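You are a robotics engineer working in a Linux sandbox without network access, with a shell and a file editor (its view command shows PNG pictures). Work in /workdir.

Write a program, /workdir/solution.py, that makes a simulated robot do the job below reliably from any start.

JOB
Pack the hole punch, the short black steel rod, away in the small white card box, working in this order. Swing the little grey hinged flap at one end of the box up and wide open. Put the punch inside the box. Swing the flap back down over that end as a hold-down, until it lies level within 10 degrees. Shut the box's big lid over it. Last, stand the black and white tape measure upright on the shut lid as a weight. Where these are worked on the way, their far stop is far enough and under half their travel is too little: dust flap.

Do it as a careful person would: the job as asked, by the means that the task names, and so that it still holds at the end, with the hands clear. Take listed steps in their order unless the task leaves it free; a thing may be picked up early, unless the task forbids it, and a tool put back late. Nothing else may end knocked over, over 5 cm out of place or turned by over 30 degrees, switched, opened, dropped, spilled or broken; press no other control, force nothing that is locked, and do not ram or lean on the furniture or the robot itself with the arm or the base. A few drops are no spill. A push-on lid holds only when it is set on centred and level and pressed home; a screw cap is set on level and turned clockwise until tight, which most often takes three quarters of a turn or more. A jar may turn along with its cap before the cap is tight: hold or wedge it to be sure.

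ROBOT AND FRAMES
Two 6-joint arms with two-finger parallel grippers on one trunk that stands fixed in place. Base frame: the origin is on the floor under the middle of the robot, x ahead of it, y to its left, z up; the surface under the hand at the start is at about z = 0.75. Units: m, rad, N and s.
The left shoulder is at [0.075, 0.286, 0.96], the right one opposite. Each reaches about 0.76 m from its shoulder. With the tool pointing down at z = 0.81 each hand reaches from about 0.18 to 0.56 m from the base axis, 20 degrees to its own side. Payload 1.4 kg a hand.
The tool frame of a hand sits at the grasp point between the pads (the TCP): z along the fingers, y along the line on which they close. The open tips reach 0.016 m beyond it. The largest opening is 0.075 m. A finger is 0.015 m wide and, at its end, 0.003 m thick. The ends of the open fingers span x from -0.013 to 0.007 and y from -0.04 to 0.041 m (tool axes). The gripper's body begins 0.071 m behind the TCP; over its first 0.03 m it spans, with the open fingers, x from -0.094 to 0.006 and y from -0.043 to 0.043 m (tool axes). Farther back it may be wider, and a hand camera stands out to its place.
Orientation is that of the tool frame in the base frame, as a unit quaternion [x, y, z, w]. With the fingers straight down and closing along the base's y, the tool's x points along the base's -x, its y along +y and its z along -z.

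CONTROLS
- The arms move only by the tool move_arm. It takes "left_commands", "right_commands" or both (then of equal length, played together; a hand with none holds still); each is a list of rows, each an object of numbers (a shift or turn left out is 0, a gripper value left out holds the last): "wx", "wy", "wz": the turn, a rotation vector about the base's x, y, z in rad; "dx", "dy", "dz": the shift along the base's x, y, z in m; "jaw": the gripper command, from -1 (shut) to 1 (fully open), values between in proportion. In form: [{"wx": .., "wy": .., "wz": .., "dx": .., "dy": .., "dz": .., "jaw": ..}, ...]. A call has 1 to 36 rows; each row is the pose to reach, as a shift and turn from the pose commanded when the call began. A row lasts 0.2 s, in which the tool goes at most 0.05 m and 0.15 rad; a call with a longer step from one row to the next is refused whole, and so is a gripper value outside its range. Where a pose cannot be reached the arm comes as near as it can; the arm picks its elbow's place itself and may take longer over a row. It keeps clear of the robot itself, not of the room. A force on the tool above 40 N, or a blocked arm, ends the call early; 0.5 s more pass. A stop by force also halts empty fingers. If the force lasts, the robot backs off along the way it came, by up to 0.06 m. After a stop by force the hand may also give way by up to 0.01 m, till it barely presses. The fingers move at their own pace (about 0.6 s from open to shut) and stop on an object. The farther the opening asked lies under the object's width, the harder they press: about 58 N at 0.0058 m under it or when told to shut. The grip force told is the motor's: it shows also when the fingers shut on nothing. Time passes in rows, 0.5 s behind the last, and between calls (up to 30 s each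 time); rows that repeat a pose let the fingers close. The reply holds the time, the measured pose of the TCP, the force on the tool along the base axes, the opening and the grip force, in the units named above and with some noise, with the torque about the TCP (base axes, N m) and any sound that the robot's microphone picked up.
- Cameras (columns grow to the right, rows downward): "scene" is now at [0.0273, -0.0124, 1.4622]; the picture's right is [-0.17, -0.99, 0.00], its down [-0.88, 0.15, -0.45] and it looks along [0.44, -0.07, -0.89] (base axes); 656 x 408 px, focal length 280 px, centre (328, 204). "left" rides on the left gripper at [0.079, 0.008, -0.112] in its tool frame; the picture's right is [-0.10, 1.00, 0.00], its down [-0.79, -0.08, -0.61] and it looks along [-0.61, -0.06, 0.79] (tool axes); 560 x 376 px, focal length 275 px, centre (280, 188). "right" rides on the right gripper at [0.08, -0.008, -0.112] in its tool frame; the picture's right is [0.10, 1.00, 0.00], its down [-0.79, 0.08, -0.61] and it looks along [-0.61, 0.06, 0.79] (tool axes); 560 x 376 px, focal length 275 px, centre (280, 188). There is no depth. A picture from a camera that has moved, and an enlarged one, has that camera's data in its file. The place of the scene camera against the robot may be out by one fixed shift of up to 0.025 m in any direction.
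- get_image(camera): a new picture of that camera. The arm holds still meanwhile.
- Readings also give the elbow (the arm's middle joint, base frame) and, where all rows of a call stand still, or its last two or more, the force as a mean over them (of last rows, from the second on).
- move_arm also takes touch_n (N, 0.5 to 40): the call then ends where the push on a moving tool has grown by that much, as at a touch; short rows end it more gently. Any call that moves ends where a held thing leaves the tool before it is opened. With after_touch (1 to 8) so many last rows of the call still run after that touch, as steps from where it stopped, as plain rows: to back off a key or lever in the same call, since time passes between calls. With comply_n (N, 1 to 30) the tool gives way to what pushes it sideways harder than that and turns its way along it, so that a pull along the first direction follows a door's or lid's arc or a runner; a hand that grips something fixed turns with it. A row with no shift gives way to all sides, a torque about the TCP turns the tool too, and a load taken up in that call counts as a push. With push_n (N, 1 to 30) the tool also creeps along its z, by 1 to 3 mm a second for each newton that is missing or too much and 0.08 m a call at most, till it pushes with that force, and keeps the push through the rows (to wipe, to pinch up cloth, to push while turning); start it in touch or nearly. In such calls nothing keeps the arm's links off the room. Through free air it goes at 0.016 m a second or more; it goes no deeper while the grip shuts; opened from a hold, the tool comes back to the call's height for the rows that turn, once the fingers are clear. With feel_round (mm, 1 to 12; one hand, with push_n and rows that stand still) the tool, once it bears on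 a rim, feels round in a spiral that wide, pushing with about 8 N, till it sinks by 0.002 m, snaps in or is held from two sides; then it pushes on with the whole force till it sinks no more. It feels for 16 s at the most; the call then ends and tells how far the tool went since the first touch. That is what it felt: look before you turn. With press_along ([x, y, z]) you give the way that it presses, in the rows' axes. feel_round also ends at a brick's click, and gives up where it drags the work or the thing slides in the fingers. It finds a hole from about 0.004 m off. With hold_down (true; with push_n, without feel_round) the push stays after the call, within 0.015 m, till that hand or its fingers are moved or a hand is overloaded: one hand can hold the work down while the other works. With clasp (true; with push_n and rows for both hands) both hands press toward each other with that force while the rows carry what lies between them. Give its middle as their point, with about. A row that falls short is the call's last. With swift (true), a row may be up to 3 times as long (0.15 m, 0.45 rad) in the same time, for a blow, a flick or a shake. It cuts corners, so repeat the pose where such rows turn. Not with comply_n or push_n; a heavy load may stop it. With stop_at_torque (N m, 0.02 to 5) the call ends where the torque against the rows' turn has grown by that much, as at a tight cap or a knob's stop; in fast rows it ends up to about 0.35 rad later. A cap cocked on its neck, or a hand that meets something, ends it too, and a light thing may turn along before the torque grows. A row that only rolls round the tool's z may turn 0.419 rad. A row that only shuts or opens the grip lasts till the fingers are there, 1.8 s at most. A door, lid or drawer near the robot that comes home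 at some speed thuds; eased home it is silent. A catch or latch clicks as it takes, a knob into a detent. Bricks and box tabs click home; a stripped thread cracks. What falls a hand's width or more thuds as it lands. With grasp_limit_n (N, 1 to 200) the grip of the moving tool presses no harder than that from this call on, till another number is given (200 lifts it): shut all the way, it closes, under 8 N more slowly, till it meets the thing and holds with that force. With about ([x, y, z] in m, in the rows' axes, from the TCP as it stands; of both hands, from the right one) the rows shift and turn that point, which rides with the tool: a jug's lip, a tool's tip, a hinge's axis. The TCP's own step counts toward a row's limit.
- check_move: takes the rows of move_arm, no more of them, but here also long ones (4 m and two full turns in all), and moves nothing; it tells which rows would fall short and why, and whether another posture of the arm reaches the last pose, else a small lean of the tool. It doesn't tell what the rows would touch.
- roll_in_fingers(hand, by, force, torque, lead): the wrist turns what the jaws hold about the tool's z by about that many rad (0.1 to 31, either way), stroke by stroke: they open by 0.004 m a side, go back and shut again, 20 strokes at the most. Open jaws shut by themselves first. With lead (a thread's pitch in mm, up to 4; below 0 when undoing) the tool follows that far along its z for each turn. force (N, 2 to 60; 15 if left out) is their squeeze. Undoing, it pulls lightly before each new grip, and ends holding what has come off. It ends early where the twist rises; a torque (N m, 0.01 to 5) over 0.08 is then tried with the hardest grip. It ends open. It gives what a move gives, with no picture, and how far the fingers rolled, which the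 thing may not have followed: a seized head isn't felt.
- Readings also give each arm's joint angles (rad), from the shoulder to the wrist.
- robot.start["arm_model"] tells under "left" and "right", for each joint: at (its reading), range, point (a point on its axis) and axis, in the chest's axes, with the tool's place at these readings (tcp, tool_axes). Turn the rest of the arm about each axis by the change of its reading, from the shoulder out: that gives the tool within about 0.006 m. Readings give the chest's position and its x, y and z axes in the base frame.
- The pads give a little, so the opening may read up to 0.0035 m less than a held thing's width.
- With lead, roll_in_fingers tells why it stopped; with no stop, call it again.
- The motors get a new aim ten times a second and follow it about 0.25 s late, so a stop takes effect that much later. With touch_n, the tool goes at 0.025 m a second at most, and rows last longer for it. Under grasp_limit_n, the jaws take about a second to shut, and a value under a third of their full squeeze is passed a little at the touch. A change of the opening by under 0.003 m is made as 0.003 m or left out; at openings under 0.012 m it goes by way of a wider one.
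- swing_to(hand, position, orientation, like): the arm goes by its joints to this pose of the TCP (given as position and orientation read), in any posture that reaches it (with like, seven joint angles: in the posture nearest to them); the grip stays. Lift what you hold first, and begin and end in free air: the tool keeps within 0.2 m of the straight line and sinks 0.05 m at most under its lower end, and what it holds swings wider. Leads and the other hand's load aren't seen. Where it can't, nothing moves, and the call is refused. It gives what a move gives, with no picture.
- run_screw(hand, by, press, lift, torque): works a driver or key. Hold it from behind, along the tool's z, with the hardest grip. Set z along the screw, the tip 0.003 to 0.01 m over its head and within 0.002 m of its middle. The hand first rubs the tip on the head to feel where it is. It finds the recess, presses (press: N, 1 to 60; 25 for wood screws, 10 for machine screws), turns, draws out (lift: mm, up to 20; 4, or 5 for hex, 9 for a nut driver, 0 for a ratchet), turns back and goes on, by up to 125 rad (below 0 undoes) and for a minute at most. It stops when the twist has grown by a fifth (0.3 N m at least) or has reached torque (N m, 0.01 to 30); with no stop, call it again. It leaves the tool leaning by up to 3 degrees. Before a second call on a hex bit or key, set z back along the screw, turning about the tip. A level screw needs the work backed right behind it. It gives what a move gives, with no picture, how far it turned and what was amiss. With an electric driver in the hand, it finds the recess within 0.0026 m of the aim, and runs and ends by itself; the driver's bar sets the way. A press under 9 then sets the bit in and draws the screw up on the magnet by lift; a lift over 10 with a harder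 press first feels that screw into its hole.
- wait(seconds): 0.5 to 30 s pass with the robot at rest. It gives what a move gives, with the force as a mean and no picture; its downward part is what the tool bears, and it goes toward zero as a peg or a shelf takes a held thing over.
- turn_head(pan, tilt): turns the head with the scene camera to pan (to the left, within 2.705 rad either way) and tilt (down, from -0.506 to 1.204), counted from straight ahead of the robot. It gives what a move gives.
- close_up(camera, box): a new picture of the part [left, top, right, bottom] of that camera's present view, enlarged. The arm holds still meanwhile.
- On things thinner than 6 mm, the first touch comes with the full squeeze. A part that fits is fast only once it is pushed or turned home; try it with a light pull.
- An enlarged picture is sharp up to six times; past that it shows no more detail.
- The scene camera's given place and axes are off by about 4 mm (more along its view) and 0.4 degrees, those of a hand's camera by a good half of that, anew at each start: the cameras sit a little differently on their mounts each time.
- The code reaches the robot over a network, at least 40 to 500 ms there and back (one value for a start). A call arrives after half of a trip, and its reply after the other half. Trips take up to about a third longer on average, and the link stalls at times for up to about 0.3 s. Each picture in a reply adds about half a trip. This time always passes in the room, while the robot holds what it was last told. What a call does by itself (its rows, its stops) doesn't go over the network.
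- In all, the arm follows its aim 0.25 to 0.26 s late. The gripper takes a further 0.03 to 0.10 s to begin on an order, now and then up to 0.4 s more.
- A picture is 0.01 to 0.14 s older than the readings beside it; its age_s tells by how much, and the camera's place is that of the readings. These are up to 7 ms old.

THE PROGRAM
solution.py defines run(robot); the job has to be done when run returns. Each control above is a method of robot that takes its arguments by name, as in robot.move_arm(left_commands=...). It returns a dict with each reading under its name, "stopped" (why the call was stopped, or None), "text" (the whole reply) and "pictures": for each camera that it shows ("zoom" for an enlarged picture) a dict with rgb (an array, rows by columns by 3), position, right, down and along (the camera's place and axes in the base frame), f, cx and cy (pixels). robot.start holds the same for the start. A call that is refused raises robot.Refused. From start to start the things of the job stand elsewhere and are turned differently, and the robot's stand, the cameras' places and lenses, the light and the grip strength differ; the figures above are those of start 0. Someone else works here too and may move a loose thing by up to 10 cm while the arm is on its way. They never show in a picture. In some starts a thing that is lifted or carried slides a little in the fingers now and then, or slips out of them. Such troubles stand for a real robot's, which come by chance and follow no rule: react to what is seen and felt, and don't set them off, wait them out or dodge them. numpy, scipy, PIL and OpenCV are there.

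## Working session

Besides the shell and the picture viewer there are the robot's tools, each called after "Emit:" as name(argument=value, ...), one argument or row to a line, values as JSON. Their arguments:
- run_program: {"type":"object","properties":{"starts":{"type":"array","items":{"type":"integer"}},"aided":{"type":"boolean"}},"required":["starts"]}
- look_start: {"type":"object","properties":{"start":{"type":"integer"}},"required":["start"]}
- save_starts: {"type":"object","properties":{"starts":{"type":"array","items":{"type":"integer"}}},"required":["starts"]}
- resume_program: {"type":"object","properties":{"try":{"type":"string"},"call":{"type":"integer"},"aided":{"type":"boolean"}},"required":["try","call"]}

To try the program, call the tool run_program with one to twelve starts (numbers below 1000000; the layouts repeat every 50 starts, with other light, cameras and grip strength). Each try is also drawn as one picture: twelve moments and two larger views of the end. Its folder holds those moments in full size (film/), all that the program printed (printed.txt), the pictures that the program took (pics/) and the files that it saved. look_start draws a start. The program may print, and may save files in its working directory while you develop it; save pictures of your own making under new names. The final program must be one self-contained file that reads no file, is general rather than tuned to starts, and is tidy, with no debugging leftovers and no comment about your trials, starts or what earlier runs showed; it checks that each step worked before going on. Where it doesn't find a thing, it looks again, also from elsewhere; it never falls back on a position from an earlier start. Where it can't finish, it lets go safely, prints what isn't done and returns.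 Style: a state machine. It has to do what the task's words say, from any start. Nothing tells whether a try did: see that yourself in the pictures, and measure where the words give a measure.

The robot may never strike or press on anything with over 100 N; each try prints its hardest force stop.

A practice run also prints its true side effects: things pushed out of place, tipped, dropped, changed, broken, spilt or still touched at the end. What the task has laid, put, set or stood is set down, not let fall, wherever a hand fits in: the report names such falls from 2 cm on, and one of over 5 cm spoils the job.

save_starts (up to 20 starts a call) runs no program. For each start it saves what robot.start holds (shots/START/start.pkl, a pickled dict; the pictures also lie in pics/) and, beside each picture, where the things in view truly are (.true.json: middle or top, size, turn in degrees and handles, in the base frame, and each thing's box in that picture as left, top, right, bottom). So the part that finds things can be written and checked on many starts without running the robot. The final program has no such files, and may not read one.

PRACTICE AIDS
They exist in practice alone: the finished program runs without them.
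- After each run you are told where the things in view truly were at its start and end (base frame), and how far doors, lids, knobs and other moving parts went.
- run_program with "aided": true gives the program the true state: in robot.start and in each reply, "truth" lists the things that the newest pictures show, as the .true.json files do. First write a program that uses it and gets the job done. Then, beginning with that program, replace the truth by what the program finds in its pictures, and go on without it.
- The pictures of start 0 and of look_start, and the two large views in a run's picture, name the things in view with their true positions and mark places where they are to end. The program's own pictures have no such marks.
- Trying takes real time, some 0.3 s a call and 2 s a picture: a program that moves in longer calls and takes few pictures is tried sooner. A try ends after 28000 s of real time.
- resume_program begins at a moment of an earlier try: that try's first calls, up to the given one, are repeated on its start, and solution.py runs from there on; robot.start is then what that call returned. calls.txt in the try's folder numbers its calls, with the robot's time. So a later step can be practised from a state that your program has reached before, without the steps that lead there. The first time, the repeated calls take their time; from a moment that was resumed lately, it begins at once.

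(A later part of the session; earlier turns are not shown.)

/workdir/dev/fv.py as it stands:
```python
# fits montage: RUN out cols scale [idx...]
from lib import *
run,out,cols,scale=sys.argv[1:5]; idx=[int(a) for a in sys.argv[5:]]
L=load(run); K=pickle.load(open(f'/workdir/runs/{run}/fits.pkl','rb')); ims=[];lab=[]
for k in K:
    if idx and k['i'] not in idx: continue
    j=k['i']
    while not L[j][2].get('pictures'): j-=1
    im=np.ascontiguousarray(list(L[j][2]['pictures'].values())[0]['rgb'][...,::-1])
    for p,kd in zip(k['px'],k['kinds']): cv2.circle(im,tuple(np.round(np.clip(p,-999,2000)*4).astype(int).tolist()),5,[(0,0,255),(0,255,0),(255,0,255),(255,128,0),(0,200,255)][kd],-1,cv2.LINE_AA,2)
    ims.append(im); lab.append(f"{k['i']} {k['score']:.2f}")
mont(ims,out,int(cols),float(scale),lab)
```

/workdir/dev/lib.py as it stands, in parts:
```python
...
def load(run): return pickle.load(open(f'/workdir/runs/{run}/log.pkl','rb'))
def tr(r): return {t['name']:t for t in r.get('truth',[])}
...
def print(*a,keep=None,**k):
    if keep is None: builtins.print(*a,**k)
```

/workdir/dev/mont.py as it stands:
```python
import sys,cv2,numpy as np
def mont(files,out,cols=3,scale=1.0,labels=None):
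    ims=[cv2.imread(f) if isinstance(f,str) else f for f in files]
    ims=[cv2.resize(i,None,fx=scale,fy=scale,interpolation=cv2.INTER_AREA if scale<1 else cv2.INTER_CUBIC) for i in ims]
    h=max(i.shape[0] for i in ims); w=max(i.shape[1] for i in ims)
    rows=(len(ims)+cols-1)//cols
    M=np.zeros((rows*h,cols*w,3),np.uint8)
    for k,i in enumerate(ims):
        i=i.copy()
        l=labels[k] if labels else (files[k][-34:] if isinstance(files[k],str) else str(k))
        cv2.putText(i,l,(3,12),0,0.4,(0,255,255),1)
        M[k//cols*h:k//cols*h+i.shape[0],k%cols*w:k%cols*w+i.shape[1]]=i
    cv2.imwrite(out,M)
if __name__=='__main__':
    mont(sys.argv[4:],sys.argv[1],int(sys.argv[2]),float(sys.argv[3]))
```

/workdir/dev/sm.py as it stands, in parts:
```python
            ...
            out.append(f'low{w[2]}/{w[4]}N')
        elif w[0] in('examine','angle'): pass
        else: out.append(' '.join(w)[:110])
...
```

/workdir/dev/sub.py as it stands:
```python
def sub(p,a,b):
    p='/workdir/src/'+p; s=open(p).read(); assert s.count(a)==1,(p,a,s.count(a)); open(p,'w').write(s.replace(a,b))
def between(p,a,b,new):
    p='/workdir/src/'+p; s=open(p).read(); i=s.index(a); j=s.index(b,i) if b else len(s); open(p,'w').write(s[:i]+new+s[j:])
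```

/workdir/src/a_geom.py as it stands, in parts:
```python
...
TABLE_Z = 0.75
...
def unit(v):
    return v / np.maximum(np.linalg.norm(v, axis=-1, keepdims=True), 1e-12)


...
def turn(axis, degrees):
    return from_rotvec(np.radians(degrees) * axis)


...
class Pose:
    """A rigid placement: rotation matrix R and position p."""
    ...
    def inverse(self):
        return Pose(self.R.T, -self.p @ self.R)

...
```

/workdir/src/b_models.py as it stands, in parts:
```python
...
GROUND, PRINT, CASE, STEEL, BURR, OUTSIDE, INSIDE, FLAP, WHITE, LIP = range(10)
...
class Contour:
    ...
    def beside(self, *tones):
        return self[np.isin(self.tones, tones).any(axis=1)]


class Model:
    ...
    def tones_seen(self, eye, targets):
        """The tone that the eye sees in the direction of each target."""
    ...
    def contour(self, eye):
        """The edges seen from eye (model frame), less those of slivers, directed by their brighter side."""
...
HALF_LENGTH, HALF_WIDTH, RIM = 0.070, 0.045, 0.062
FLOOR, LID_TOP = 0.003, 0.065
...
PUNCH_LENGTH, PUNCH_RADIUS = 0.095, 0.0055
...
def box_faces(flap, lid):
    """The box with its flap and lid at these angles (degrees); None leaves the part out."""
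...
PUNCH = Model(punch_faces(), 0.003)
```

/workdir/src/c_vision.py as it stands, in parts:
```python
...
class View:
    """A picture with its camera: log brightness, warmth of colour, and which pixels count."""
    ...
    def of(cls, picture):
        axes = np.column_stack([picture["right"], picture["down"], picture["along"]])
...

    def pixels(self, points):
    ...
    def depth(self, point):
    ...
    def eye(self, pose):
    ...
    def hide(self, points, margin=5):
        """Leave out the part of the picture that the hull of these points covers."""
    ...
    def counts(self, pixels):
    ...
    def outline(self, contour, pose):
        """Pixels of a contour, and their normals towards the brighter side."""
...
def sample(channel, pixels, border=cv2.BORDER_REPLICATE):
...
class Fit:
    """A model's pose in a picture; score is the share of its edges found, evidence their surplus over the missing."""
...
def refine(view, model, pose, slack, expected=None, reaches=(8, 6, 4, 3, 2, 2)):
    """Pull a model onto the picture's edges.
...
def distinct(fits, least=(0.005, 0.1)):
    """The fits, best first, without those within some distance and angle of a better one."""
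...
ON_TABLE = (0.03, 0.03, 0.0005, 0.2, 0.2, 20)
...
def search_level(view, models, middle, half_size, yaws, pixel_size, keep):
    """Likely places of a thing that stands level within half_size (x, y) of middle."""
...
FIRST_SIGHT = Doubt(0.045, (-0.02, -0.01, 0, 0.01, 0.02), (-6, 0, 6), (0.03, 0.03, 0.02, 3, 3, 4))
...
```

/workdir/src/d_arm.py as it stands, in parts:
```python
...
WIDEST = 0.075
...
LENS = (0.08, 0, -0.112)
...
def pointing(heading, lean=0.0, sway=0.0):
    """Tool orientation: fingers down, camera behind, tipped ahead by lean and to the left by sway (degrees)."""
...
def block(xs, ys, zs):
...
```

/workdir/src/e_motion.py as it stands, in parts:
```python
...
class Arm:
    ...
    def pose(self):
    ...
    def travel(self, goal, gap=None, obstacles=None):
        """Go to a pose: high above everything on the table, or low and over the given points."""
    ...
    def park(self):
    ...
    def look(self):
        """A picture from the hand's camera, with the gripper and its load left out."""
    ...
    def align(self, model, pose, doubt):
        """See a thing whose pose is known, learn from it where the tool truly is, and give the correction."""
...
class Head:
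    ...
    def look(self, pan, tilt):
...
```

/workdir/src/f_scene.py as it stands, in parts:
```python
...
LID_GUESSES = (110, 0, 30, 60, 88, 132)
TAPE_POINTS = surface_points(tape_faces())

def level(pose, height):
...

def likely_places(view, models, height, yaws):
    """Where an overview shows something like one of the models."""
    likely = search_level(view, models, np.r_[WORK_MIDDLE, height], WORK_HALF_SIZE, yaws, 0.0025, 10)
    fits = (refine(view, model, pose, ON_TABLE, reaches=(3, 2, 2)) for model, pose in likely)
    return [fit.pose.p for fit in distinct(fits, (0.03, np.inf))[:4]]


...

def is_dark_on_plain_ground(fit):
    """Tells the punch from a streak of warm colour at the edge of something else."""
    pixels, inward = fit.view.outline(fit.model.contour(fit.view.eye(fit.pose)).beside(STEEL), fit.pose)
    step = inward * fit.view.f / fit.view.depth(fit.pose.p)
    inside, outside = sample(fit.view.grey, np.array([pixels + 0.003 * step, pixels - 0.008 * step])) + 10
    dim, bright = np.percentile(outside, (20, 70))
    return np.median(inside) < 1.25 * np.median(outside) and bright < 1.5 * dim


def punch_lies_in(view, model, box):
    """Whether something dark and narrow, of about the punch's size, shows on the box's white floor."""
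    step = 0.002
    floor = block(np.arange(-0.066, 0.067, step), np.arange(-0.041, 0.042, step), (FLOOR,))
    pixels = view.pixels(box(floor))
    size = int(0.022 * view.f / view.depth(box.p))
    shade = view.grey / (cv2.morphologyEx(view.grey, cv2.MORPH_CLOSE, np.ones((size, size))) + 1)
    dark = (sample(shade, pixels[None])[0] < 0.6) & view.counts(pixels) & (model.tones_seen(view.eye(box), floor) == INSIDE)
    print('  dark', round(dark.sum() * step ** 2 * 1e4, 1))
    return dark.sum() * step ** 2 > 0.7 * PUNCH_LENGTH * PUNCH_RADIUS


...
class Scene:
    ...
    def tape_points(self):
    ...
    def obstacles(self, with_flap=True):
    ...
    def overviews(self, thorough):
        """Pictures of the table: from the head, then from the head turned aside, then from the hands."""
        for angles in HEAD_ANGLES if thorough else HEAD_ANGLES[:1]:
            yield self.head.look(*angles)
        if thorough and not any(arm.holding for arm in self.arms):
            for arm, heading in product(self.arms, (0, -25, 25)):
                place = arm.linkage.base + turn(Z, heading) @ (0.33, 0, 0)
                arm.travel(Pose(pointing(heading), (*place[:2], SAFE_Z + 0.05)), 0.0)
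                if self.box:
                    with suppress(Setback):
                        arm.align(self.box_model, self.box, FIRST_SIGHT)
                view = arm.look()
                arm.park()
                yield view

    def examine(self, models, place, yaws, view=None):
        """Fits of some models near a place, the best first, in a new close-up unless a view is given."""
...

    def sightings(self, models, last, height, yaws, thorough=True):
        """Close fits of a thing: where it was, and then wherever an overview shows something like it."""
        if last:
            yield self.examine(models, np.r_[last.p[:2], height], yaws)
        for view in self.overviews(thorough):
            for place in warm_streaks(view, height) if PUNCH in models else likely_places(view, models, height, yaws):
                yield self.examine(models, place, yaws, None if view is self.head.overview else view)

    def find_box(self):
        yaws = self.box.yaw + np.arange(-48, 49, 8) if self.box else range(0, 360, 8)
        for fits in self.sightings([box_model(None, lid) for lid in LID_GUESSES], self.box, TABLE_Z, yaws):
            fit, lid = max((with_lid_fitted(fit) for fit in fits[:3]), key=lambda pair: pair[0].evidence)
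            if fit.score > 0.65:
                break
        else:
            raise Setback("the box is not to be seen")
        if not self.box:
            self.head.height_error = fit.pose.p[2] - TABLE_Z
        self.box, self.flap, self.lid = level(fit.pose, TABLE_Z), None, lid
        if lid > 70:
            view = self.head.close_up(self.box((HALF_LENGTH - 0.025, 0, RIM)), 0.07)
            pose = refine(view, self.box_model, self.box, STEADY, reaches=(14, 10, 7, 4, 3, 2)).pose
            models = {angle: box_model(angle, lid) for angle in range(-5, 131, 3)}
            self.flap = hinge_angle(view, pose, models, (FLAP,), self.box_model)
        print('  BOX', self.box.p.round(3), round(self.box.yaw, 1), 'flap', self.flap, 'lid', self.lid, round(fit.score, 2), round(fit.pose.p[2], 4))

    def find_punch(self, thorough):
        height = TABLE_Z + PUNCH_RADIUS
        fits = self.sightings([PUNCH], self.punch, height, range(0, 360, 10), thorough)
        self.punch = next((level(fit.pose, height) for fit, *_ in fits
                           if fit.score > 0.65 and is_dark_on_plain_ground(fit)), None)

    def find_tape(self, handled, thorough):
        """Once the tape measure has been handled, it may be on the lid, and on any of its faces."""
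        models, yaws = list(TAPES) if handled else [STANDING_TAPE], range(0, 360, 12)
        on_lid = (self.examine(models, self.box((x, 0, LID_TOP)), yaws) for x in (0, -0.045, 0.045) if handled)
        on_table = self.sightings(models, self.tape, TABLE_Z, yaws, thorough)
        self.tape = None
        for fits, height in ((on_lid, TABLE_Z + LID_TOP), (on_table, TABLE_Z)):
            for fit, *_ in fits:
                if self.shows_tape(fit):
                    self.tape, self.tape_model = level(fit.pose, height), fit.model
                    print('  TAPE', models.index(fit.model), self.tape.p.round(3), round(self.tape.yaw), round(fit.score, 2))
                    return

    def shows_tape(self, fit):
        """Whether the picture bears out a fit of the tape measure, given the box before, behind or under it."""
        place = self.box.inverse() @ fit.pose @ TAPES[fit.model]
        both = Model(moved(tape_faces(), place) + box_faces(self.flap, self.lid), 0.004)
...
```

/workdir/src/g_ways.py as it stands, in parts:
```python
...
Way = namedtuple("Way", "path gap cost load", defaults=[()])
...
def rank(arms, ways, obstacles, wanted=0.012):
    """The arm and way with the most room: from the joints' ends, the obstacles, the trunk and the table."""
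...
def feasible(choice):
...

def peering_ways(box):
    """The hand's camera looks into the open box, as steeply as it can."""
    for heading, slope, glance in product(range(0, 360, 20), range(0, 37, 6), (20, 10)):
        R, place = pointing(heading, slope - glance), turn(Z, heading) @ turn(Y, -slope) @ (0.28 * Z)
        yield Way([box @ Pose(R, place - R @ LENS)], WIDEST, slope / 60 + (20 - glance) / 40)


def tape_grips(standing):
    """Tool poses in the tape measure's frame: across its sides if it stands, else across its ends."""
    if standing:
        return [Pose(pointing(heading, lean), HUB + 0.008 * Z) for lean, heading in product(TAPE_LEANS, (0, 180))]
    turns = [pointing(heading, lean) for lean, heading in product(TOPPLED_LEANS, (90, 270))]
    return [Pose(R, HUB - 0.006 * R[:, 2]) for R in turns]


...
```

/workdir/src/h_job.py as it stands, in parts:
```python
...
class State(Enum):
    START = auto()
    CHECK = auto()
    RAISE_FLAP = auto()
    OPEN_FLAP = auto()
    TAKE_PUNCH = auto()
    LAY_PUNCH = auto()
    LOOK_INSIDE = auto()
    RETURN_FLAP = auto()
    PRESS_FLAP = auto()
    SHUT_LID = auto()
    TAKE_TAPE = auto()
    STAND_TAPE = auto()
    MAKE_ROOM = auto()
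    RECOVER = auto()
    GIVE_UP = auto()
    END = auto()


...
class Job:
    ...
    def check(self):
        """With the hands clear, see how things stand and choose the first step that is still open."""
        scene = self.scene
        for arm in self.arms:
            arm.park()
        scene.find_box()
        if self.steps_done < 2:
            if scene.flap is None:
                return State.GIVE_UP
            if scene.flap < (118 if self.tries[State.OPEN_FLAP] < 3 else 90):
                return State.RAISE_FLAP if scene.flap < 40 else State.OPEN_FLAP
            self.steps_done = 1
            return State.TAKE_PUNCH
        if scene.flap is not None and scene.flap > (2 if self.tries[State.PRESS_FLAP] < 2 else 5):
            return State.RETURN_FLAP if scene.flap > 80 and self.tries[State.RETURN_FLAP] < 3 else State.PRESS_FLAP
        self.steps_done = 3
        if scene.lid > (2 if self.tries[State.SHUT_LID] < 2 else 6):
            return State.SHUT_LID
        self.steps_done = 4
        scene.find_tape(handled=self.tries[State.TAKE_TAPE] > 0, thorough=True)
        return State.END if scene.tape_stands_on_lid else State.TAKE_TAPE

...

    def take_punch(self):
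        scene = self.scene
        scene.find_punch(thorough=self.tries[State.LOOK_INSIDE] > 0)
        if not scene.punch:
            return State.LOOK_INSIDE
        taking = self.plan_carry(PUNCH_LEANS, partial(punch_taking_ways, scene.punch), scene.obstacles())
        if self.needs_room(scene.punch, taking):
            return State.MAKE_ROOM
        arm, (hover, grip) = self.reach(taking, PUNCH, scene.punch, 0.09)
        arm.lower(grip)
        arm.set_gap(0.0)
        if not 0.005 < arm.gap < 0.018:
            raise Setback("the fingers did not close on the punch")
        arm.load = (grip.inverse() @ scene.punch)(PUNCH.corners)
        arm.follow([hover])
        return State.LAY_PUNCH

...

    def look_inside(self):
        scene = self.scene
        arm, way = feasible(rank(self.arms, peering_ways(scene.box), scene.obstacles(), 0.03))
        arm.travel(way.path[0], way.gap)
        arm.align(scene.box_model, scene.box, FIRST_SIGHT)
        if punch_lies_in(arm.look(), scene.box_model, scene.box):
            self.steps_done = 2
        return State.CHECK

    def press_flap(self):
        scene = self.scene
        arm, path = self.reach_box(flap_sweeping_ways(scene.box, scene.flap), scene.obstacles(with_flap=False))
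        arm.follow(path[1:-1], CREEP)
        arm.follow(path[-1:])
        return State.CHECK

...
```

```bash
cd /workdir && grep -n "examine\|STATE" runs/019_start25/notes.txt | sed -n 4,70p | cut -d: -f2- | sed 's/  */ /g; s/examine//' | tr '\n' ';'; python3 - <<'E'
import sys; sys.path.insert(0,'dev')
from lib import *
L=load('019_start25')
print([(i,n,kw.get('camera')) for i,(n,kw,r) in enumerate(L) if n=='get_image' and i<70])
E
sed -n '1,/^class Fit/p' src/c_vision.py
```

```text
[7] STATE TAKE_PUNCH;[9]  [ 0.67 -0.281 0.756] -179 0.68;[10]  [ 0.669 -0.281 0.756] -179 0.68;[11]  [ 0.669 -0.281 0.756] -179 0.67;[12]  [ 0.67 -0.281 0.756] -180 0.7;[13]  [ 0.67 -0.281 0.756] -179 0.69;[14]  [ 0.669 -0.281 0.756] -179 0.65;[15]  [ 0.67 -0.281 0.756] -179 0.68;[16]  [ 0.669 -0.281 0.756] -180 0.69;[16] STATE LOOK_INSIDE;[19] STATE CHECK;[21]  [0.454 0.014 0.75 ] -140 0.95;[22] STATE TAKE_PUNCH;[24]  [ 0.669 -0.281 0.756] -179 0.66;[25]  [ 0.652 -0.283 0.756] 0 0.7;[26]  [ 0.67 -0.281 0.756] -179 0.68;[27]  [ 0.652 -0.282 0.756] 0 0.7;[28]  [ 0.67 -0.281 0.756] -179 0.68;[29]  [ 0.671 -0.281 0.756] -179 0.66;[32]  [ 0.658 -0.278 0.755] -9 0.55;[33]  [ 0.658 -0.277 0.755] -9 0.58;[34]  [ 0.658 -0.277 0.755] -9 0.61;[35]  [ 0.658 -0.278 0.755] -9 0.59;[36]  [ 0.667 -0.279 0.756] -180 0.58;[37]  [ 0.659 -0.277 0.756] -9 0.59;[40]  [ 0.67 -0.284 0.756] -177 0.68;[41]  [ 0.67 -0.284 0.756] -177 0.71;[42]  [ 0.67 -0.284 0.756] -177 0.69;[43]  [ 0.67 -0.284 0.756] -177 0.7;[44]  [0.475 0.184 0.755] 1 0.53;[45]  [0.451 0.183 0.756] -180 0.51;[46]  [0.472 0.184 0.755] -173 0.53;[47]  [0.474 0.184 0.756] -173 0.51;[51]  [0.678 0.533 0.756] 15 0.87;[51]  [0.689 0.537 0.756] -169 0.83;[51] STATE RECOVER;[51] STATE CHECK;[52]  [0.455 0.011 0.751] -139 0.94;[53] STATE TAKE_PUNCH;[54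]  [0.684 0.506 0.755] 88 0.68;[55]  [0.685 0.506 0.755] 88 0.67;[58]  [0.685 0.507 0.755] 87 0.67;[59]  [0.685 0.507 0.755] 88 0.68;[60]  [ 0.671 -0.281 0.756] -180 0.65;[61]  [ 0.669 -0.281 0.756] -179 0.7;[62]  [ 0.652 -0.282 0.756] 1 0.69;[63]  [ 0.671 -0.281 0.756] -179 0.67;[66]  [0.64 0.48 0.756] -80 0.69;[68] STATE RECOVER;[69] STATE CHECK;[71]  [0.453 0.016 0.75 ] -140 0.94;[72] STATE TAKE_PUNCH;[73]  [0.639 0.509 0.756] -81 0.72;[90] STATE RECOVER;[91] STATE CHECK;[93]  [0.453 0.016 0.75 ] -140 0.94;[94] STATE TAKE_PUNCH;[95]  [0.679 0.546 0.756] -162 0.66;[96]  [0.655 0.537 0.755] 19 0.64;[99]  [ 0.669 -0.281 0.756] -179 0.66;[100]  [ 0.669 -0.281 0.756] -179 0.67;[101]  [ 0.669 -0.281 0.756] -179 0.7;[102]  [ 0.669 -0.281 0.756] -179 0.69;[103]  [ 0.669 -0.281 0.756] -180 0.69;[104]  [ 0.669 -0.281 0.756] -179 0.69;[105]  [ 0.67 -0.281 0.756] -179 0.69;[108]  [ 0.659 -0.277 0.755] -9 0.58;[(3, 'get_image', 'scene'), (6, 'get_image', 'scene'), (8, 'get_image', 'scene'), (18, 'get_image', 'left'), (19, 'get_image', 'left'), (23, 'get_image', 'scene'), (31, 'get_image', 'scene'), (39, 'get_image', 'scene'), (49, 'get_image', 'left'), (50, 'get_image', 'left'), (57, 'get_image', 'scene'), (65, 'get_image', 'scene'), (68, 'get_image', 'left')]
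# ------------------------------------------------------------------ finding models in pictures

class View:
    """A picture with its camera: log brightness, warmth of colour, and which pixels count."""

    def __init__(self, rgb, camera, f, centre, usable=None):
        self.rgb, self.camera, self.f, self.centre = rgb, camera, f, np.array(centre, float)
        self.usable = np.ones(rgb.shape[:2], np.uint8) if usable is None else usable
        self.grey = rgb.astype(np.float32).mean(axis=2)
        smooth = cv2.GaussianBlur(rgb.astype(np.float32), (0, 0), 0.9)
        cast = np.median((smooth[::4, ::4] + 1) / (smooth[::4, ::4] + 1).mean(axis=2, keepdims=True), axis=(0, 1))
        logs = np.log(smooth / cast + 15)
        self.warmth = logs[..., 0] - (logs[..., 1] + logs[..., 2]) / 2

    @classmethod
    def of(cls, picture):
        axes = np.column_stack([picture["right"], picture["down"], picture["along"]])
        camera = Pose(from_rotvec(to_rotvec(axes)), picture["position"])
        return cls(np.asarray(picture["rgb"]), camera, picture["f"], (picture["cx"] - 0.5, picture["cy"] - 0.5))

    def pixels(self, points):
        local = (points - self.camera.p) @ self.camera.R
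        return self.centre + self.f * local[..., :2] / np.maximum(local[..., 2:], 0.005)

    def depth(self, point):
        return (point - self.camera.p) @ self.camera.R[:, 2]

    def eye(self, pose):
        return (self.camera.p - pose.p) @ pose.R

    def hide(self, points, margin=5):
        """Leave out the part of the picture that the hull of these points covers."""
        hull = cv2.convexHull(np.clip(self.pixels(points), -8000, 8000).astype(np.int32))
        cv2.fillConvexPoly(self.usable, hull, 0)
        cv2.polylines(self.usable, [hull], True, 0, 2 * margin + 1)

    def counts(self, pixels):
        return sample(self.usable, pixels[None], cv2.BORDER_CONSTANT)[0] > 0

    def redrawn(self, axes, point, pixel_size, half_size):
        """What a camera with other axes would see from the same place, around a point."""
        local = (point - self.camera.p) @ axes
        f = local[2] / pixel_size
        half = np.ceil(np.broadcast_to(half_size, 2) / pixel_size).astype(int)
        centre = half - f * local[:2] / local[2]
        warp = lens(f, centre) @ axes.T @ self.camera.R @ np.linalg.inv(lens(self.f, self.centre))
        shrink = pixel_size * self.f / self.depth(point)
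        rgb = cv2.GaussianBlur(self.rgb, (0, 0), 0.4 * shrink) if shrink > 1.2 else self.rgb
        size = tuple(int(n) for n in 2 * half)
        return View(cv2.warpPerspective(rgb.astype(np.float32), warp, size, borderMode=cv2.BORDER_REPLICATE),
                    Pose(axes, self.camera.p), f, centre, cv2.warpPerspective(self.usable, warp, size))

    def outline(self, contour, pose):
        """Pixels of a contour, and their normals towards the brighter side."""
        pixels = self.pixels(pose(contour.points))
        along = unit(self.pixels(pose(contour.points + 1e-4 * contour.tangents)) - pixels)
        return pixels, np.c_[-along[:, 1], along[:, 0]]

    def edge_maps(self):
        """Per strong kind of edge and per direction, how near each pixel is to such an edge."""
        maps = np.zeros((2, 16, *self.grey.shape), np.float32)
        brightness = np.log(cv2.GaussianBlur(self.grey, (0, 0), 0.7) + 15)
        for kind, channel, typical in ((BRIGHT, brightness, 0.10), (WARM, self.warmth, 0.010)):
            gx, gy = (cv2.Sobel(channel, -1, *order, scale=1 / 8) for order in ((1, 0), (0, 1)))
            size = np.hypot(gx, gy) + 1e-9
            strength = size ** 2 / (size ** 2 + typical ** 2)
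            for k, angle in enumerate(np.arange(16) * np.pi / 8):
                agreement = np.maximum((gx * float(np.cos(angle)) + gy * float(np.sin(angle))) / size, 0) ** 6
                spread = cv2.GaussianBlur(cv2.dilate(strength * agreement, np.ones((3, 3))), (0, 0), 0.8)
                maps[kind, k] = np.where(self.usable > 0, spread, 0.3)
            maps[kind] -= 0.8 * cv2.blur(maps[kind].mean(axis=0) * self.usable, (15, 15))
        maps[WARM] = np.maximum(maps[WARM], 2 * np.roll(maps[BRIGHT], 8, axis=0) - 0.9)
        return maps

    def edge_profiles(self, contour, pixels, normals, reach):
        """Offsets along the normals, and how much it looks like each point's edge at each."""
        offsets = np.arange(-reach - 2, reach + 2.01, 0.5)
        grid = pixels[:, None] + offsets[:, None] * normals[:, None]
        aside = np.c_[normals[:, 1], -normals[:, 0]][:, None]
        grey, warmth = (np.mean([sample(channel, grid + k * aside) for k in (-1.2, 0, 1.2)], axis=0)
                        for channel in (self.grey, self.warmth))
        level = cv2.dilate(grey, np.ones((1, 21)))[:, 4:-4] + 15
        step = (grey[:, 6:-2] - grey[:, 2:-6]) / level
        lasting = np.minimum(step, (grey[:, 8:] - grey[:, :-8]) / level)
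        tint = warmth[:, 7:-1] - warmth[:, 1:-7]
        ridge = (grey[:, 4:-4] - np.maximum(grey[:, 8:], grey[:, :-8])) / level
        groove = (np.minimum(grey[:, 8:], grey[:, :-8]) - grey[:, 4:-4]) / level
        seam = np.maximum.reduce([np.abs(step), ridge, groove]).clip(max=0.12)
        answers = np.array([lasting / 0.12, np.maximum(tint / 0.022, -lasting / 0.1 - 1.5),
                            np.abs(step) / 0.06 + tint / 0.04, ridge / 0.04, seam / 0.05])
        return offsets[4:-4], np.maximum(answers[contour.kinds, np.arange(len(contour))], 0)

    def support(self, contour, pose, reach=1.5):
        """For each point of a contour that is in view, how well the picture bears it out (0 to 1)."""
        if len(contour):
            pixels, normals = self.outline(contour, pose)
            seen = self.counts(pixels)
            if seen.any():
                best = self.edge_profiles(contour[seen], pixels[seen], normals[seen], reach)[1].max(axis=1)
                return best ** 2 / (best ** 2 + 0.5)
        return np.zeros(0)


def lens(f, centre):
    return np.array([[f, 0, centre[0]], [0, f, centre[1]], [0, 0, 1]])


def sample(channel, pixels, border=cv2.BORDER_REPLICATE):
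    return cv2.remap(channel, pixels.astype(np.float32), None, cv2.INTER_LINEAR, borderMode=border)


class Fit:
```

```bash
cd /workdir && python3 dev/fv.py 019_start25 dev/a.png 4 0.55 12 51 54 66 73 44 && cat > dev/t15.py <<'E'
from lib import *
def pcases(pats):
  for pat in pats:
    for d in sorted(glob.glob(f'/workdir/runs/{pat}*')):
        run=os.path.basename(d); L=load(run); K=pickle.load(open(d+'/fits.pkl','rb')); notes=open(d+'/notes.txt').read().splitlines()[:-1]; seen=set()
        for k in K:
            if k['doubt']: continue
            for t in notes:
                if t==k['note']: break
                w=t.split()[1:]
                if w[0]=='STATE': state=w[1]
            if state not in('TAKE_PUNCH','FIND_PUNCH'): continue
            j=k['i']
            while not L[j][2].get('pictures'): j-=1
            T={}
            for q in L[:j+1]: T.update(tr(q[2]))
            v=View.of(list(L[j][2]['pictures'].values())[0]); v.camera=Pose(*k['cam']); v.usable=np.unpackbits(k['usable'])[:v.grey.size].reshape(v.grey.shape)
            P=Pose(*k['pose']); true='hole punch' in T and np.linalg.norm(P.p-T['hole punch']['centre'])<0.035
            key=tuple((P.p*50).round())
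            if not true and key in seen: continue
            seen.add(key); yield run,k['i'],true,Fit(v,PUNCH,P)
if __name__=='__main__':
    R={True:[],False:[]}
    for run,i,true,f in pcases(('012','013','016','018','019')):
        ring=np.array([(x,y,-PUNCH_RADIUS) for x in np.arange(-0.06,0.061,0.003) for y in (-0.03,-0.024,-0.018,0.018,0.024,0.03)])
        px=f.view.pixels(f.pose(ring)); px=px[f.view.counts(px)]; g=np.log(sample(f.view.grey,px[None])[0]+10); w=sample(f.view.warmth,px[None])[0]
        R[bool(true)].append((f.score,is_dark_on_plain_ground(f),np.ptp(np.percentile(g,(15,75))),np.ptp(np.percentile(w,(15,85))),*f.pose.p[:2]))
    A=np.array(R[True]); print(len(A)); print(np.percentile(A,(0,3,10,50,90,97,100),axis=0).round(3)); print(np.array([r for r in R[False] if r[0]>0.6]).round(3))
E
python3 dev/t15.py
```

```text
48
[[ 0.531  1.     0.07   0.014  0.309 -0.286]
 [ 0.797  1.     0.075  0.015  0.321 -0.285]
 [ 0.843  1.     0.085  0.017  0.325 -0.28 ]
 [ 0.887  1.     0.096  0.029  0.381 -0.222]
 [ 0.92   1.     0.16   0.034  0.485 -0.11 ]
 [ 0.93   1.     0.321  0.037  0.541 -0.016]
 [ 0.933  1.     0.334  0.038  0.542 -0.016]]
[[ 0.635  0.     0.456  0.284  0.66  -0.295]
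 [ 0.673  0.     0.418  0.237  0.643 -0.296]
 [ 0.9    0.     0.706  0.079  0.707  0.513]
 [ 0.87   0.     0.408  0.096  0.772  0.507]
 [ 0.794  0.     0.807  0.121  0.458  0.077]
 [ 0.857  0.     0.783  0.088  0.481  0.076]
 [ 0.856  0.     0.504  0.447  0.568 -0.298]
 [ 0.835  0.     0.71   0.375  0.606 -0.288]
 [ 0.807  1.     0.109  0.031  0.442 -0.205]
 [ 0.681  0.     0.406  0.323  0.564 -0.241]
 [ 0.646  0.     0.44   0.299  0.556 -0.259]
 [ 0.623  0.     0.791  0.192  0.665  0.472]
 [ 0.645  0.     0.772  0.175  0.66   0.449]
 [ 0.633  0.     0.861  0.122  0.567  0.56 ]
 [ 0.642  0.     0.376  0.238  0.545 -0.288]
 [ 0.676  0.     0.4    0.306  0.575 -0.233]
 [ 0.642  0.     0.392  0.257  0.597 -0.294]
 [ 0.634  0.     0.393  0.235  0.587 -0.305]
 [ 0.669  0.     0.407  0.297  0.671 -0.281]
 [ 0.681  0.     0.439  0.297  0.669 -0.281]
 [ 0.618  0.     0.691  0.056  0.648  0.529]
 [ 0.682  0.     0.728  0.073  0.685  0.506]
 [ 0.683  0.     0.803  0.144  0.717  0.526]
 [ 0.881  0.     0.638  0.083  0.719  0.534]
 [ 0.691  0.     0.541  0.086  0.491  0.186]
 [ 0.689  1.     0.321  0.083  0.478  0.195]
 [ 0.778  1.     0.415  0.14   0.72   0.038]
 [ 0.695  0.     0.067  0.024  0.402  0.403]
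 [ 0.799  1.     0.259  0.134  0.72   0.058]
 [ 0.683  1.     0.208  0.084  0.725  0.101]
 [ 0.68   0.     0.426  0.291  0.67  -0.281]
 [ 0.682  0.     0.429  0.294  0.67  -0.281]
 [ 0.873  1.     0.536  0.097  0.678  0.533]
 [ 0.679  0.     0.734  0.074  0.684  0.506]
 [ 0.687  1.     0.389  0.054  0.64   0.48 ]
 [ 0.717  1.     0.297  0.052  0.639  0.509]
 [ 0.644  0.     0.638  0.056  0.655  0.537]
 [ 0.653  0.     0.781  0.079  0.641  0.526]
 [ 0.629  0.     0.205  0.05   0.725  0.542]
 [ 0.658  1.     0.554  0.291  0.672  0.58 ]
 [ 0.751  1.     0.299  0.164  0.709  0.619]]
```

View /workdir/dev/a.png

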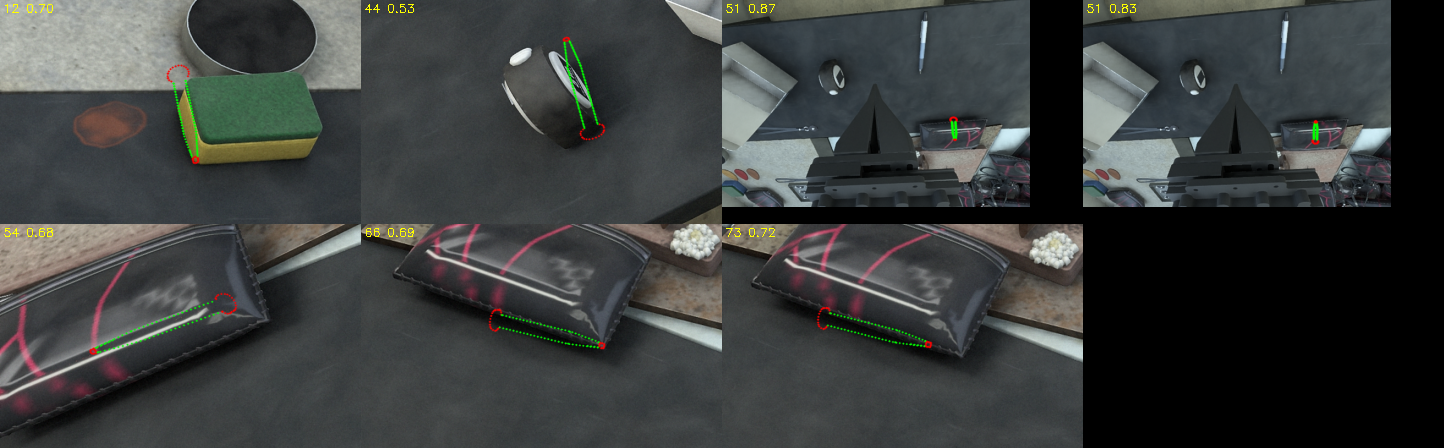

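```bash
cd /workdir/dev && python3 - <<'E'
from sub import *
between('f_scene.py','def is_dark_on_plain_ground','def punch_lies_in','''def shows_punch(fit):
    """Tells the punch, dark on plain ground, from a streak of warm colour at the edge of something else."""
    view = fit.view
    pixels, inward = view.outline(PUNCH.contour(view.eye(fit.pose)).beside(STEEL), fit.pose)
    step = inward * view.f / view.depth(fit.pose.p)
    ground = view.counts(pixels - 0.008 * step)
    if fit.score < 0.72 or fit.seen < 0.7 or ground.mean() < 0.3:
        return False
    inside, outside = sample(view.grey, np.array([pixels + 0.003 * step, pixels - 0.008 * step]))[:, ground] + 10
    dim, bright = np.percentile(outside, (20, 70))
    return np.median(inside) < 1.25 * np.median(outside) and bright < 1.5 * dim


''')
sub('f_scene.py','''    step = 0.002
    floor = block(np.arange(-0.066, 0.067, step), np.arange(-0.041, 0.042, step), (FLOOR,))
''','''    step = 0.002
    floor = floor_spots(step)
''')
sub('f_scene.py','''def likely_places''','''def floor_spots(step):
    """Points on the box's floor, in its frame."""
    return block(np.arange(-0.066, 0.067, step), np.arange(-0.041, 0.042, step), (FLOOR,))


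def wall_spots():
    """For each wall of the box, points on the table along it, in the box's frame."""
    along, out = np.linspace(-1.2, 1.2, 12), np.array([0.005, 0.02, 0.05])
    return ([block(HALF_LENGTH * along, side * (HALF_WIDTH + out), (0,)) for side in (1, -1)]
            + [block(side * (HALF_LENGTH + out), HALF_WIDTH * along, (0,)) for side in (1, -1)])


def likely_places''')
between('f_scene.py','    def sightings','    def find_box','''    def sightings(self, models, last, height, yaws, thorough=True):
        """Close fits of a thing: where it was, and then wherever an overview shows something like it.

        A thing that has been seen before is sought only around that place and on the way from there to the box.
        """
        if last:
            yield self.examine(models, np.r_[last.p[:2], height], yaws)
        for view in self.overviews(thorough):
            for place in warm_streaks(view, height) if PUNCH in models else likely_places(view, models, height, yaws):
                if not last or np.linalg.norm(np.linspace(last.p, self.box.p) - place, axis=1).min() < 0.22:
                    yield self.examine(models, place, yaws, None if view is self.head.overview else view)

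''')
between('f_scene.py','    def find_punch','    def find_tape','''    def find_punch(self, thorough):
        """Look for the punch on the open table, and tell whether it is there."""
        sightings = self.sightings([PUNCH], self.punch, PUNCH_HEIGHT, PUNCH_YAWS, thorough)
        return any(self.note_punch(fits[0]) for fits in sightings)

    def find_punch_beside_box(self, view):
        """Look for the punch around the box in a picture, and tell whether it is there."""
        for corners, *_ in box_faces(self.flap, self.lid):
            view.hide(self.box(np.maximum(corners, (-1, -1, 2 * PUNCH_RADIUS))), 2)
        if self.tape:
            view.hide(self.tape_points())
        likely = search_level(view, [PUNCH], level(self.box, PUNCH_HEIGHT).p, (0.2, 0.2), PUNCH_YAWS, 0.0012, 12)
        return any(self.note_punch(fit) for fit in distinct(refine(view, *guess, ON_TABLE) for guess in likely))

    def note_punch(self, fit):
        found = shows_punch(fit)
        print('  punch', fit.pose.p.round(3), round(fit.pose.yaw), round(fit.score, 2), round(fit.seen, 2), found, keep=(fit, None, None))
        if found:
            self.punch = level(fit.pose, PUNCH_HEIGHT)
        return found

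''')
sub('f_scene.py','''                if self.box:
                    with suppress(Setback):
                        arm.align(self.box_model, self.box, FIRST_SIGHT)
''','')
sub('f_scene.py','''TAPE_POINTS =''','''PUNCH_HEIGHT, PUNCH_YAWS = TABLE_Z + PUNCH_RADIUS, range(0, 360, 10)
TAPE_POINTS =''')
between('g_ways.py','def peering_ways','def tape_grips','''def peering_ways(box, model, spots, tone):
    """The hand's camera looks at spots of one tone in or beside the box, with as few of them hidden as can be."""
    for heading, slope in product(range(0, 360, 15), range(0, 55, 6)):
        place = spots.mean(axis=0) + turn(Z, heading) @ turn(Y, -slope) @ (0.26 * Z)
        hidden = np.mean(model.tones_seen(place, spots) != tone)
        for glance in (20, 10):
            R = pointing(heading, slope - glance)
            yield Way([box @ Pose(R, place - R @ LENS)], WIDEST, 0.8 * hidden + slope / 600 + (20 - glance) / 100)


''')
sub('h_job.py','''    TAKE_PUNCH = auto()
    LAY_PUNCH = auto()
    LOOK_INSIDE = auto()
''','''    FIND_PUNCH = auto()
    LOOK_INSIDE = auto()
    LOOK_AROUND = auto()
    TAKE_PUNCH = auto()
    LAY_PUNCH = auto()
''')
sub('h_job.py','''            self.steps_done = 1
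            return State.TAKE_PUNCH''','''            self.steps_done = 1
            return State.FIND_PUNCH''')
between('h_job.py','    def look_inside','    def press_flap','')
sub('h_job.py','''    def take_punch(self):
        scene = self.scene
        scene.find_punch(thorough=self.tries[State.LOOK_INSIDE] > 0)
        if not scene.punch:
            return State.LOOK_INSIDE
''','''    def find_punch(self):
        scene = self.scene
        thorough = self.tries[State.LOOK_AROUND] > self.tries[State.TAKE_PUNCH]
        return State.TAKE_PUNCH if scene.find_punch(thorough) else State.LOOK_INSIDE

    def peer_at(self, spots, tone):
        """A hand camera's picture of some spots in or beside the box."""
        scene = self.scene
        arm, way = feasible(rank(self.arms, peering_ways(scene.box, scene.box_model, spots, tone), scene.obstacles(), 0.03))
        arm.travel(way.path[0], way.gap)
        arm.align(scene.box_model, scene.box, FIRST_SIGHT)
        view = arm.look()
        arm.park()
        return view

    def look_inside(self):
        if not punch_lies_in(self.peer_at(floor_spots(0.01), INSIDE), self.scene.box_model, self.scene.box):
            return State.LOOK_AROUND
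        self.steps_done = 2
        return State.CHECK

    def look_around(self):
        scene = self.scene
        last = scene.box.inverse()((scene.punch or scene.box).p)
        for spots in sorted(wall_spots(), key=lambda spots: -unit(spots.mean(axis=0)) @ last):
            if scene.find_punch_beside_box(self.peer_at(spots, GROUND)):
                return State.TAKE_PUNCH
        return State.CHECK

    def take_punch(self):
        scene = self.scene
''')
E
sed -i "s/in('examine','angle'): pass/in('examine','angle') or (w[0]=='punch' and w[-1]=='False'): pass/" sm.py; cd .. && dev/build.sh dev/res1.py
```

```text
(no output)
```

Emit:
resume_program(
  try="018_start25",
  call=78,
  aided=true,
)

```text
start 25: the program ran to its end; ended at 405 s after 165 calls; force stops 0; side effects: ring box was pushed out of place; picture: runs/020_start25/film.png
truly, at the start (base frame, m): dust flap middle [0.43, -0.06, 0.812], turned to -0.0 degrees (shut -5.0, open 130.0); hole punch middle [0.482, -0.228, 0.756], turned 0.0 degrees; small white box top [0.463, -0.017, 0.753], turned -130.0 degrees; box lid middle [0.512, -0.058, 0.86], turned to 110.0 degrees (shut 0.0, open 150.0); tape measure middle [0.463, 0.188, 0.783], turned 10.0 degrees; small box middle [0.463, -0.017, 0.781], turned -130.0 degrees; marking pen middle [0.413, 0.4, 0.755], turned -90.0 degrees
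truly, at the end (base frame, m): dust flap middle [0.369, -0.023, 0.825], turned to 127.7 degrees (shut -5.0, open 130.0); hole punch middle [0.475, -0.059, 0.756], turned 126.0 degrees; small white box top [0.432, 0.026, 0.753], turned -144.0 degrees; box lid middle [0.47, -0.026, 0.86], turned to 110.5 degrees (shut 0.0, open 150.0); tape measure middle [0.463, 0.188, 0.783], turned 10.0 degrees; small box middle [0.432, 0.026, 0.781], turned -144.0 degrees; marking pen middle [0.413, 0.4, 0.755], turned -90.0 degrees
truly, parts that move: dust flap turns from -5 (shut) to 130 (open) degrees: -0 at the start, -0 to 127.7 on the way, 127.7 at the end; box lid turns from 0 (shut) to 150 (open) degrees: 110 at the start, 110 to 110.5 on the way, 110.5 at the end; strap end turns from -70 (shut) to 70 (open) degrees: 0 at the start, 0 to 0 on the way, 0 at the end; pouch mouth turns from 0 (shut) to 26 (open) degrees: -0 at the start, -0 to -0 on the way, -0 at the end
[69] TAKE_PUNCH: no hand has a clear way to the work
[165] Not done: put the punch in the box; swing the flap back down; shut the lid; stand the tape measure on the lid
```

```bash
cd /workdir && python3 dev/sm.py 020 | cut -c1-250; python3 dev/ok.py 020; grep " punch" runs/020_start25/notes.txt | head -30 | tr '\n' ';'
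```

```text
020_start25 real 265 cpu 64 f130 l110 s.95 [127.7 110.1 [454,1] -140] shows 0.93 0.94 TAPE 0 [0.462 0.2 0.75 ] 10 0.94 
 7 FIND_PUNCH 
 16 LOOK_INSIDE (21mm 4d .95) dark 0.4 
 20 LOOK_AROUND (23mm 5d .89) (32mm 3d .96) (32mm 5d .96) (16mm 4d .89) f130 l110 s.95 [127.7 110.1 [454,1] -140] 
 40 FIND_PUNCH punch [0.676 0.463 0.756] -82 0.84 1.0 True 
 69 TAKE_PUNCH TAKE_PUNCH: no hand has a clear way to the work 
 69 RECOVER f130 l110 s.95 [127.7 110.1 [454,1] -140] 
 71 FIND_PUNCH 
 76 LOOK_INSIDE (16mm 6d .8) dark 0.0 
 80 LOOK_AROUND (14mm 4d .9) (29mm 3d .97) (20mm 5d .88) (30mm 5d .95) f130 l110 s.95 [127.7 110.1 [454,1] -140] 
 100 FIND_PUNCH punch [ 0.467 -0.056 0.756] -138 0.87 1.0 True 
 124 TAKE_PUNCH 
 124 MAKE_ROOM l1.0 (29mm 2d .91) (4mm 0d .93) f130 l112 s.95 [127.7 110.5 [432,26] -144] 
 136 FIND_PUNCH 
 139 LOOK_INSIDE (18mm 7d .79) dark 0.0 
 143 LOOK_AROUND (21mm 4d .84) (31mm 5d .94) (13mm 4d .9) (27mm 3d .96) f127 l110 s.95 [127.7 110.5 [432,26] -144] 
 163 GIVE_UP Not done: put the punch in the box; swing the flap back down; shut the lid; stand the tape measure on the lid
020_start25 IP!IPMIX al0.79 bs0.95 w1.0 box33 punch[15,94,6] f127.7 l110.5 tape[-120,-113,33] t1 [69] TAKE_PUNCH: no hand has a clear way to the work [165] Not done: put the punch in the box; swing the flap back down; shut the lid; stand th
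[10]   punch [ 0.669 -0.281  0.756] -179 0.66 1.0 False;[12]   punch [ 0.67  -0.281  0.756] -180 0.7 1.0 False;[14]   punch [ 0.669 -0.281  0.756] -179 0.64 1.0 False;[16]   punch [ 0.669 -0.281  0.756] -180 0.68 1.0 False;[24]   punch [ 0.477 -0.047  0.756] 41 0.95 0.45 False;[24]   punch [0.589 0.044 0.756] -153 0.84 0.33 False;[24]   punch [0.598 0.049 0.756] 27 0.77 0.4 False;[24]   punch [0.518 0.006 0.756] 26 0.83 0.28 False;[24]   punch [0.614 0.057 0.756] 28 0.75 0.38 False;[24]   punch [0.52  0.007 0.755] -152 0.74 0.33 False;[24]   punch [0.626 0.11  0.755] 42 0.78 0.25 False;[24]   punch [ 0.484 -0.01   0.755] 23 0.66 0.21 False;[24]   punch [ 0.494 -0.032  0.755] -140 0.66 0.61 False;[24]   punch [ 0.499 -0.026  0.756] 46 0.59 0.61 False;[24]   punch [ 0.483 -0.042  0.756] -134 0.62 0.47 False;[30]   punch [ 0.339 -0.035  0.755] 87 0.61 0.66 False;[30]   punch [ 0.445 -0.147  0.756] -77 0.75 0.27 False;[30]   punch [ 0.453 -0.174  0.755] 106 0.57 0.2 False;[30]   punch [0.413 0.035 0.756] 42 0.62 0.26 False;[30]   punch [ 0.435 -0.104  0.755] -80 0.5 0.19 False;[30]   punch [0.415 0.037 0.756] -141 0.65 0.27 False;[30]   punch [ 0.455 -0.182  0.756] -76 0.58 0.24 False;[30]   punch [0.443 0.061 0.755] 41 0.59 0.25 False;[30]   punch [0.434 0.054 0.755] -142 0.66 0.3 False;[30]   punch [0.48  0.043 0.755] 130 0.06 0.22 False;[30]   punch [0.521 0.07  0.756] 128 0.05 0.23 False;[30]   punch [0.527 0.058 0.755] -52 0.15 0.31 False;[34]   punch [ 0.484 -0.063  0.756] -169 0.73 0.24 False;[34]   punch [ 0.484 -0.081  0.756] 169 0.73 0.27 False;[34]   punch [0.344 0.154 0.755] 95 0.57 1.0 False;
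```

```bash
cd /workdir; ls; ls dev; wc -l src/*; cat dev/build.sh
```

```text
__pycache__
dev
pics
runs
shots
solution.py
src
start0
a.png
al.py
b.png
base0.py
body.py
build.sh
c.png
col.py
exp1.py
exp2.py
exp3.py
fv.py
grip.py
lib.py
lv.py
m1.png
m2.png
meas.py
meas2.py
mont.py
ok.py
ov.pkl
ov.py
res.py
res1.py
s.txt
slips.py
sm.py
stack.py
sub.py
t1.py
t10.py
t11.py
t12.py
t13.py
t14.py
t15.py
t2.py
t3.py
t4.py
t5.py
t6.py
t7.py
t8.py
t9.py
tab.py
tl.py
top.py
wrap.py
   86 src/a_geom.py
  193 src/b_models.py
  232 src/c_vision.py
  133 src/d_arm.py
  229 src/e_motion.py
  226 src/f_scene.py
  162 src/g_ways.py
  288 src/h_job.py
 1549 total
#!/bin/bash
cd /workdir; cat src/[a-y]_*.py "$@" dev/wrap.py > solution.py; python3 -m py_compile solution.py
```

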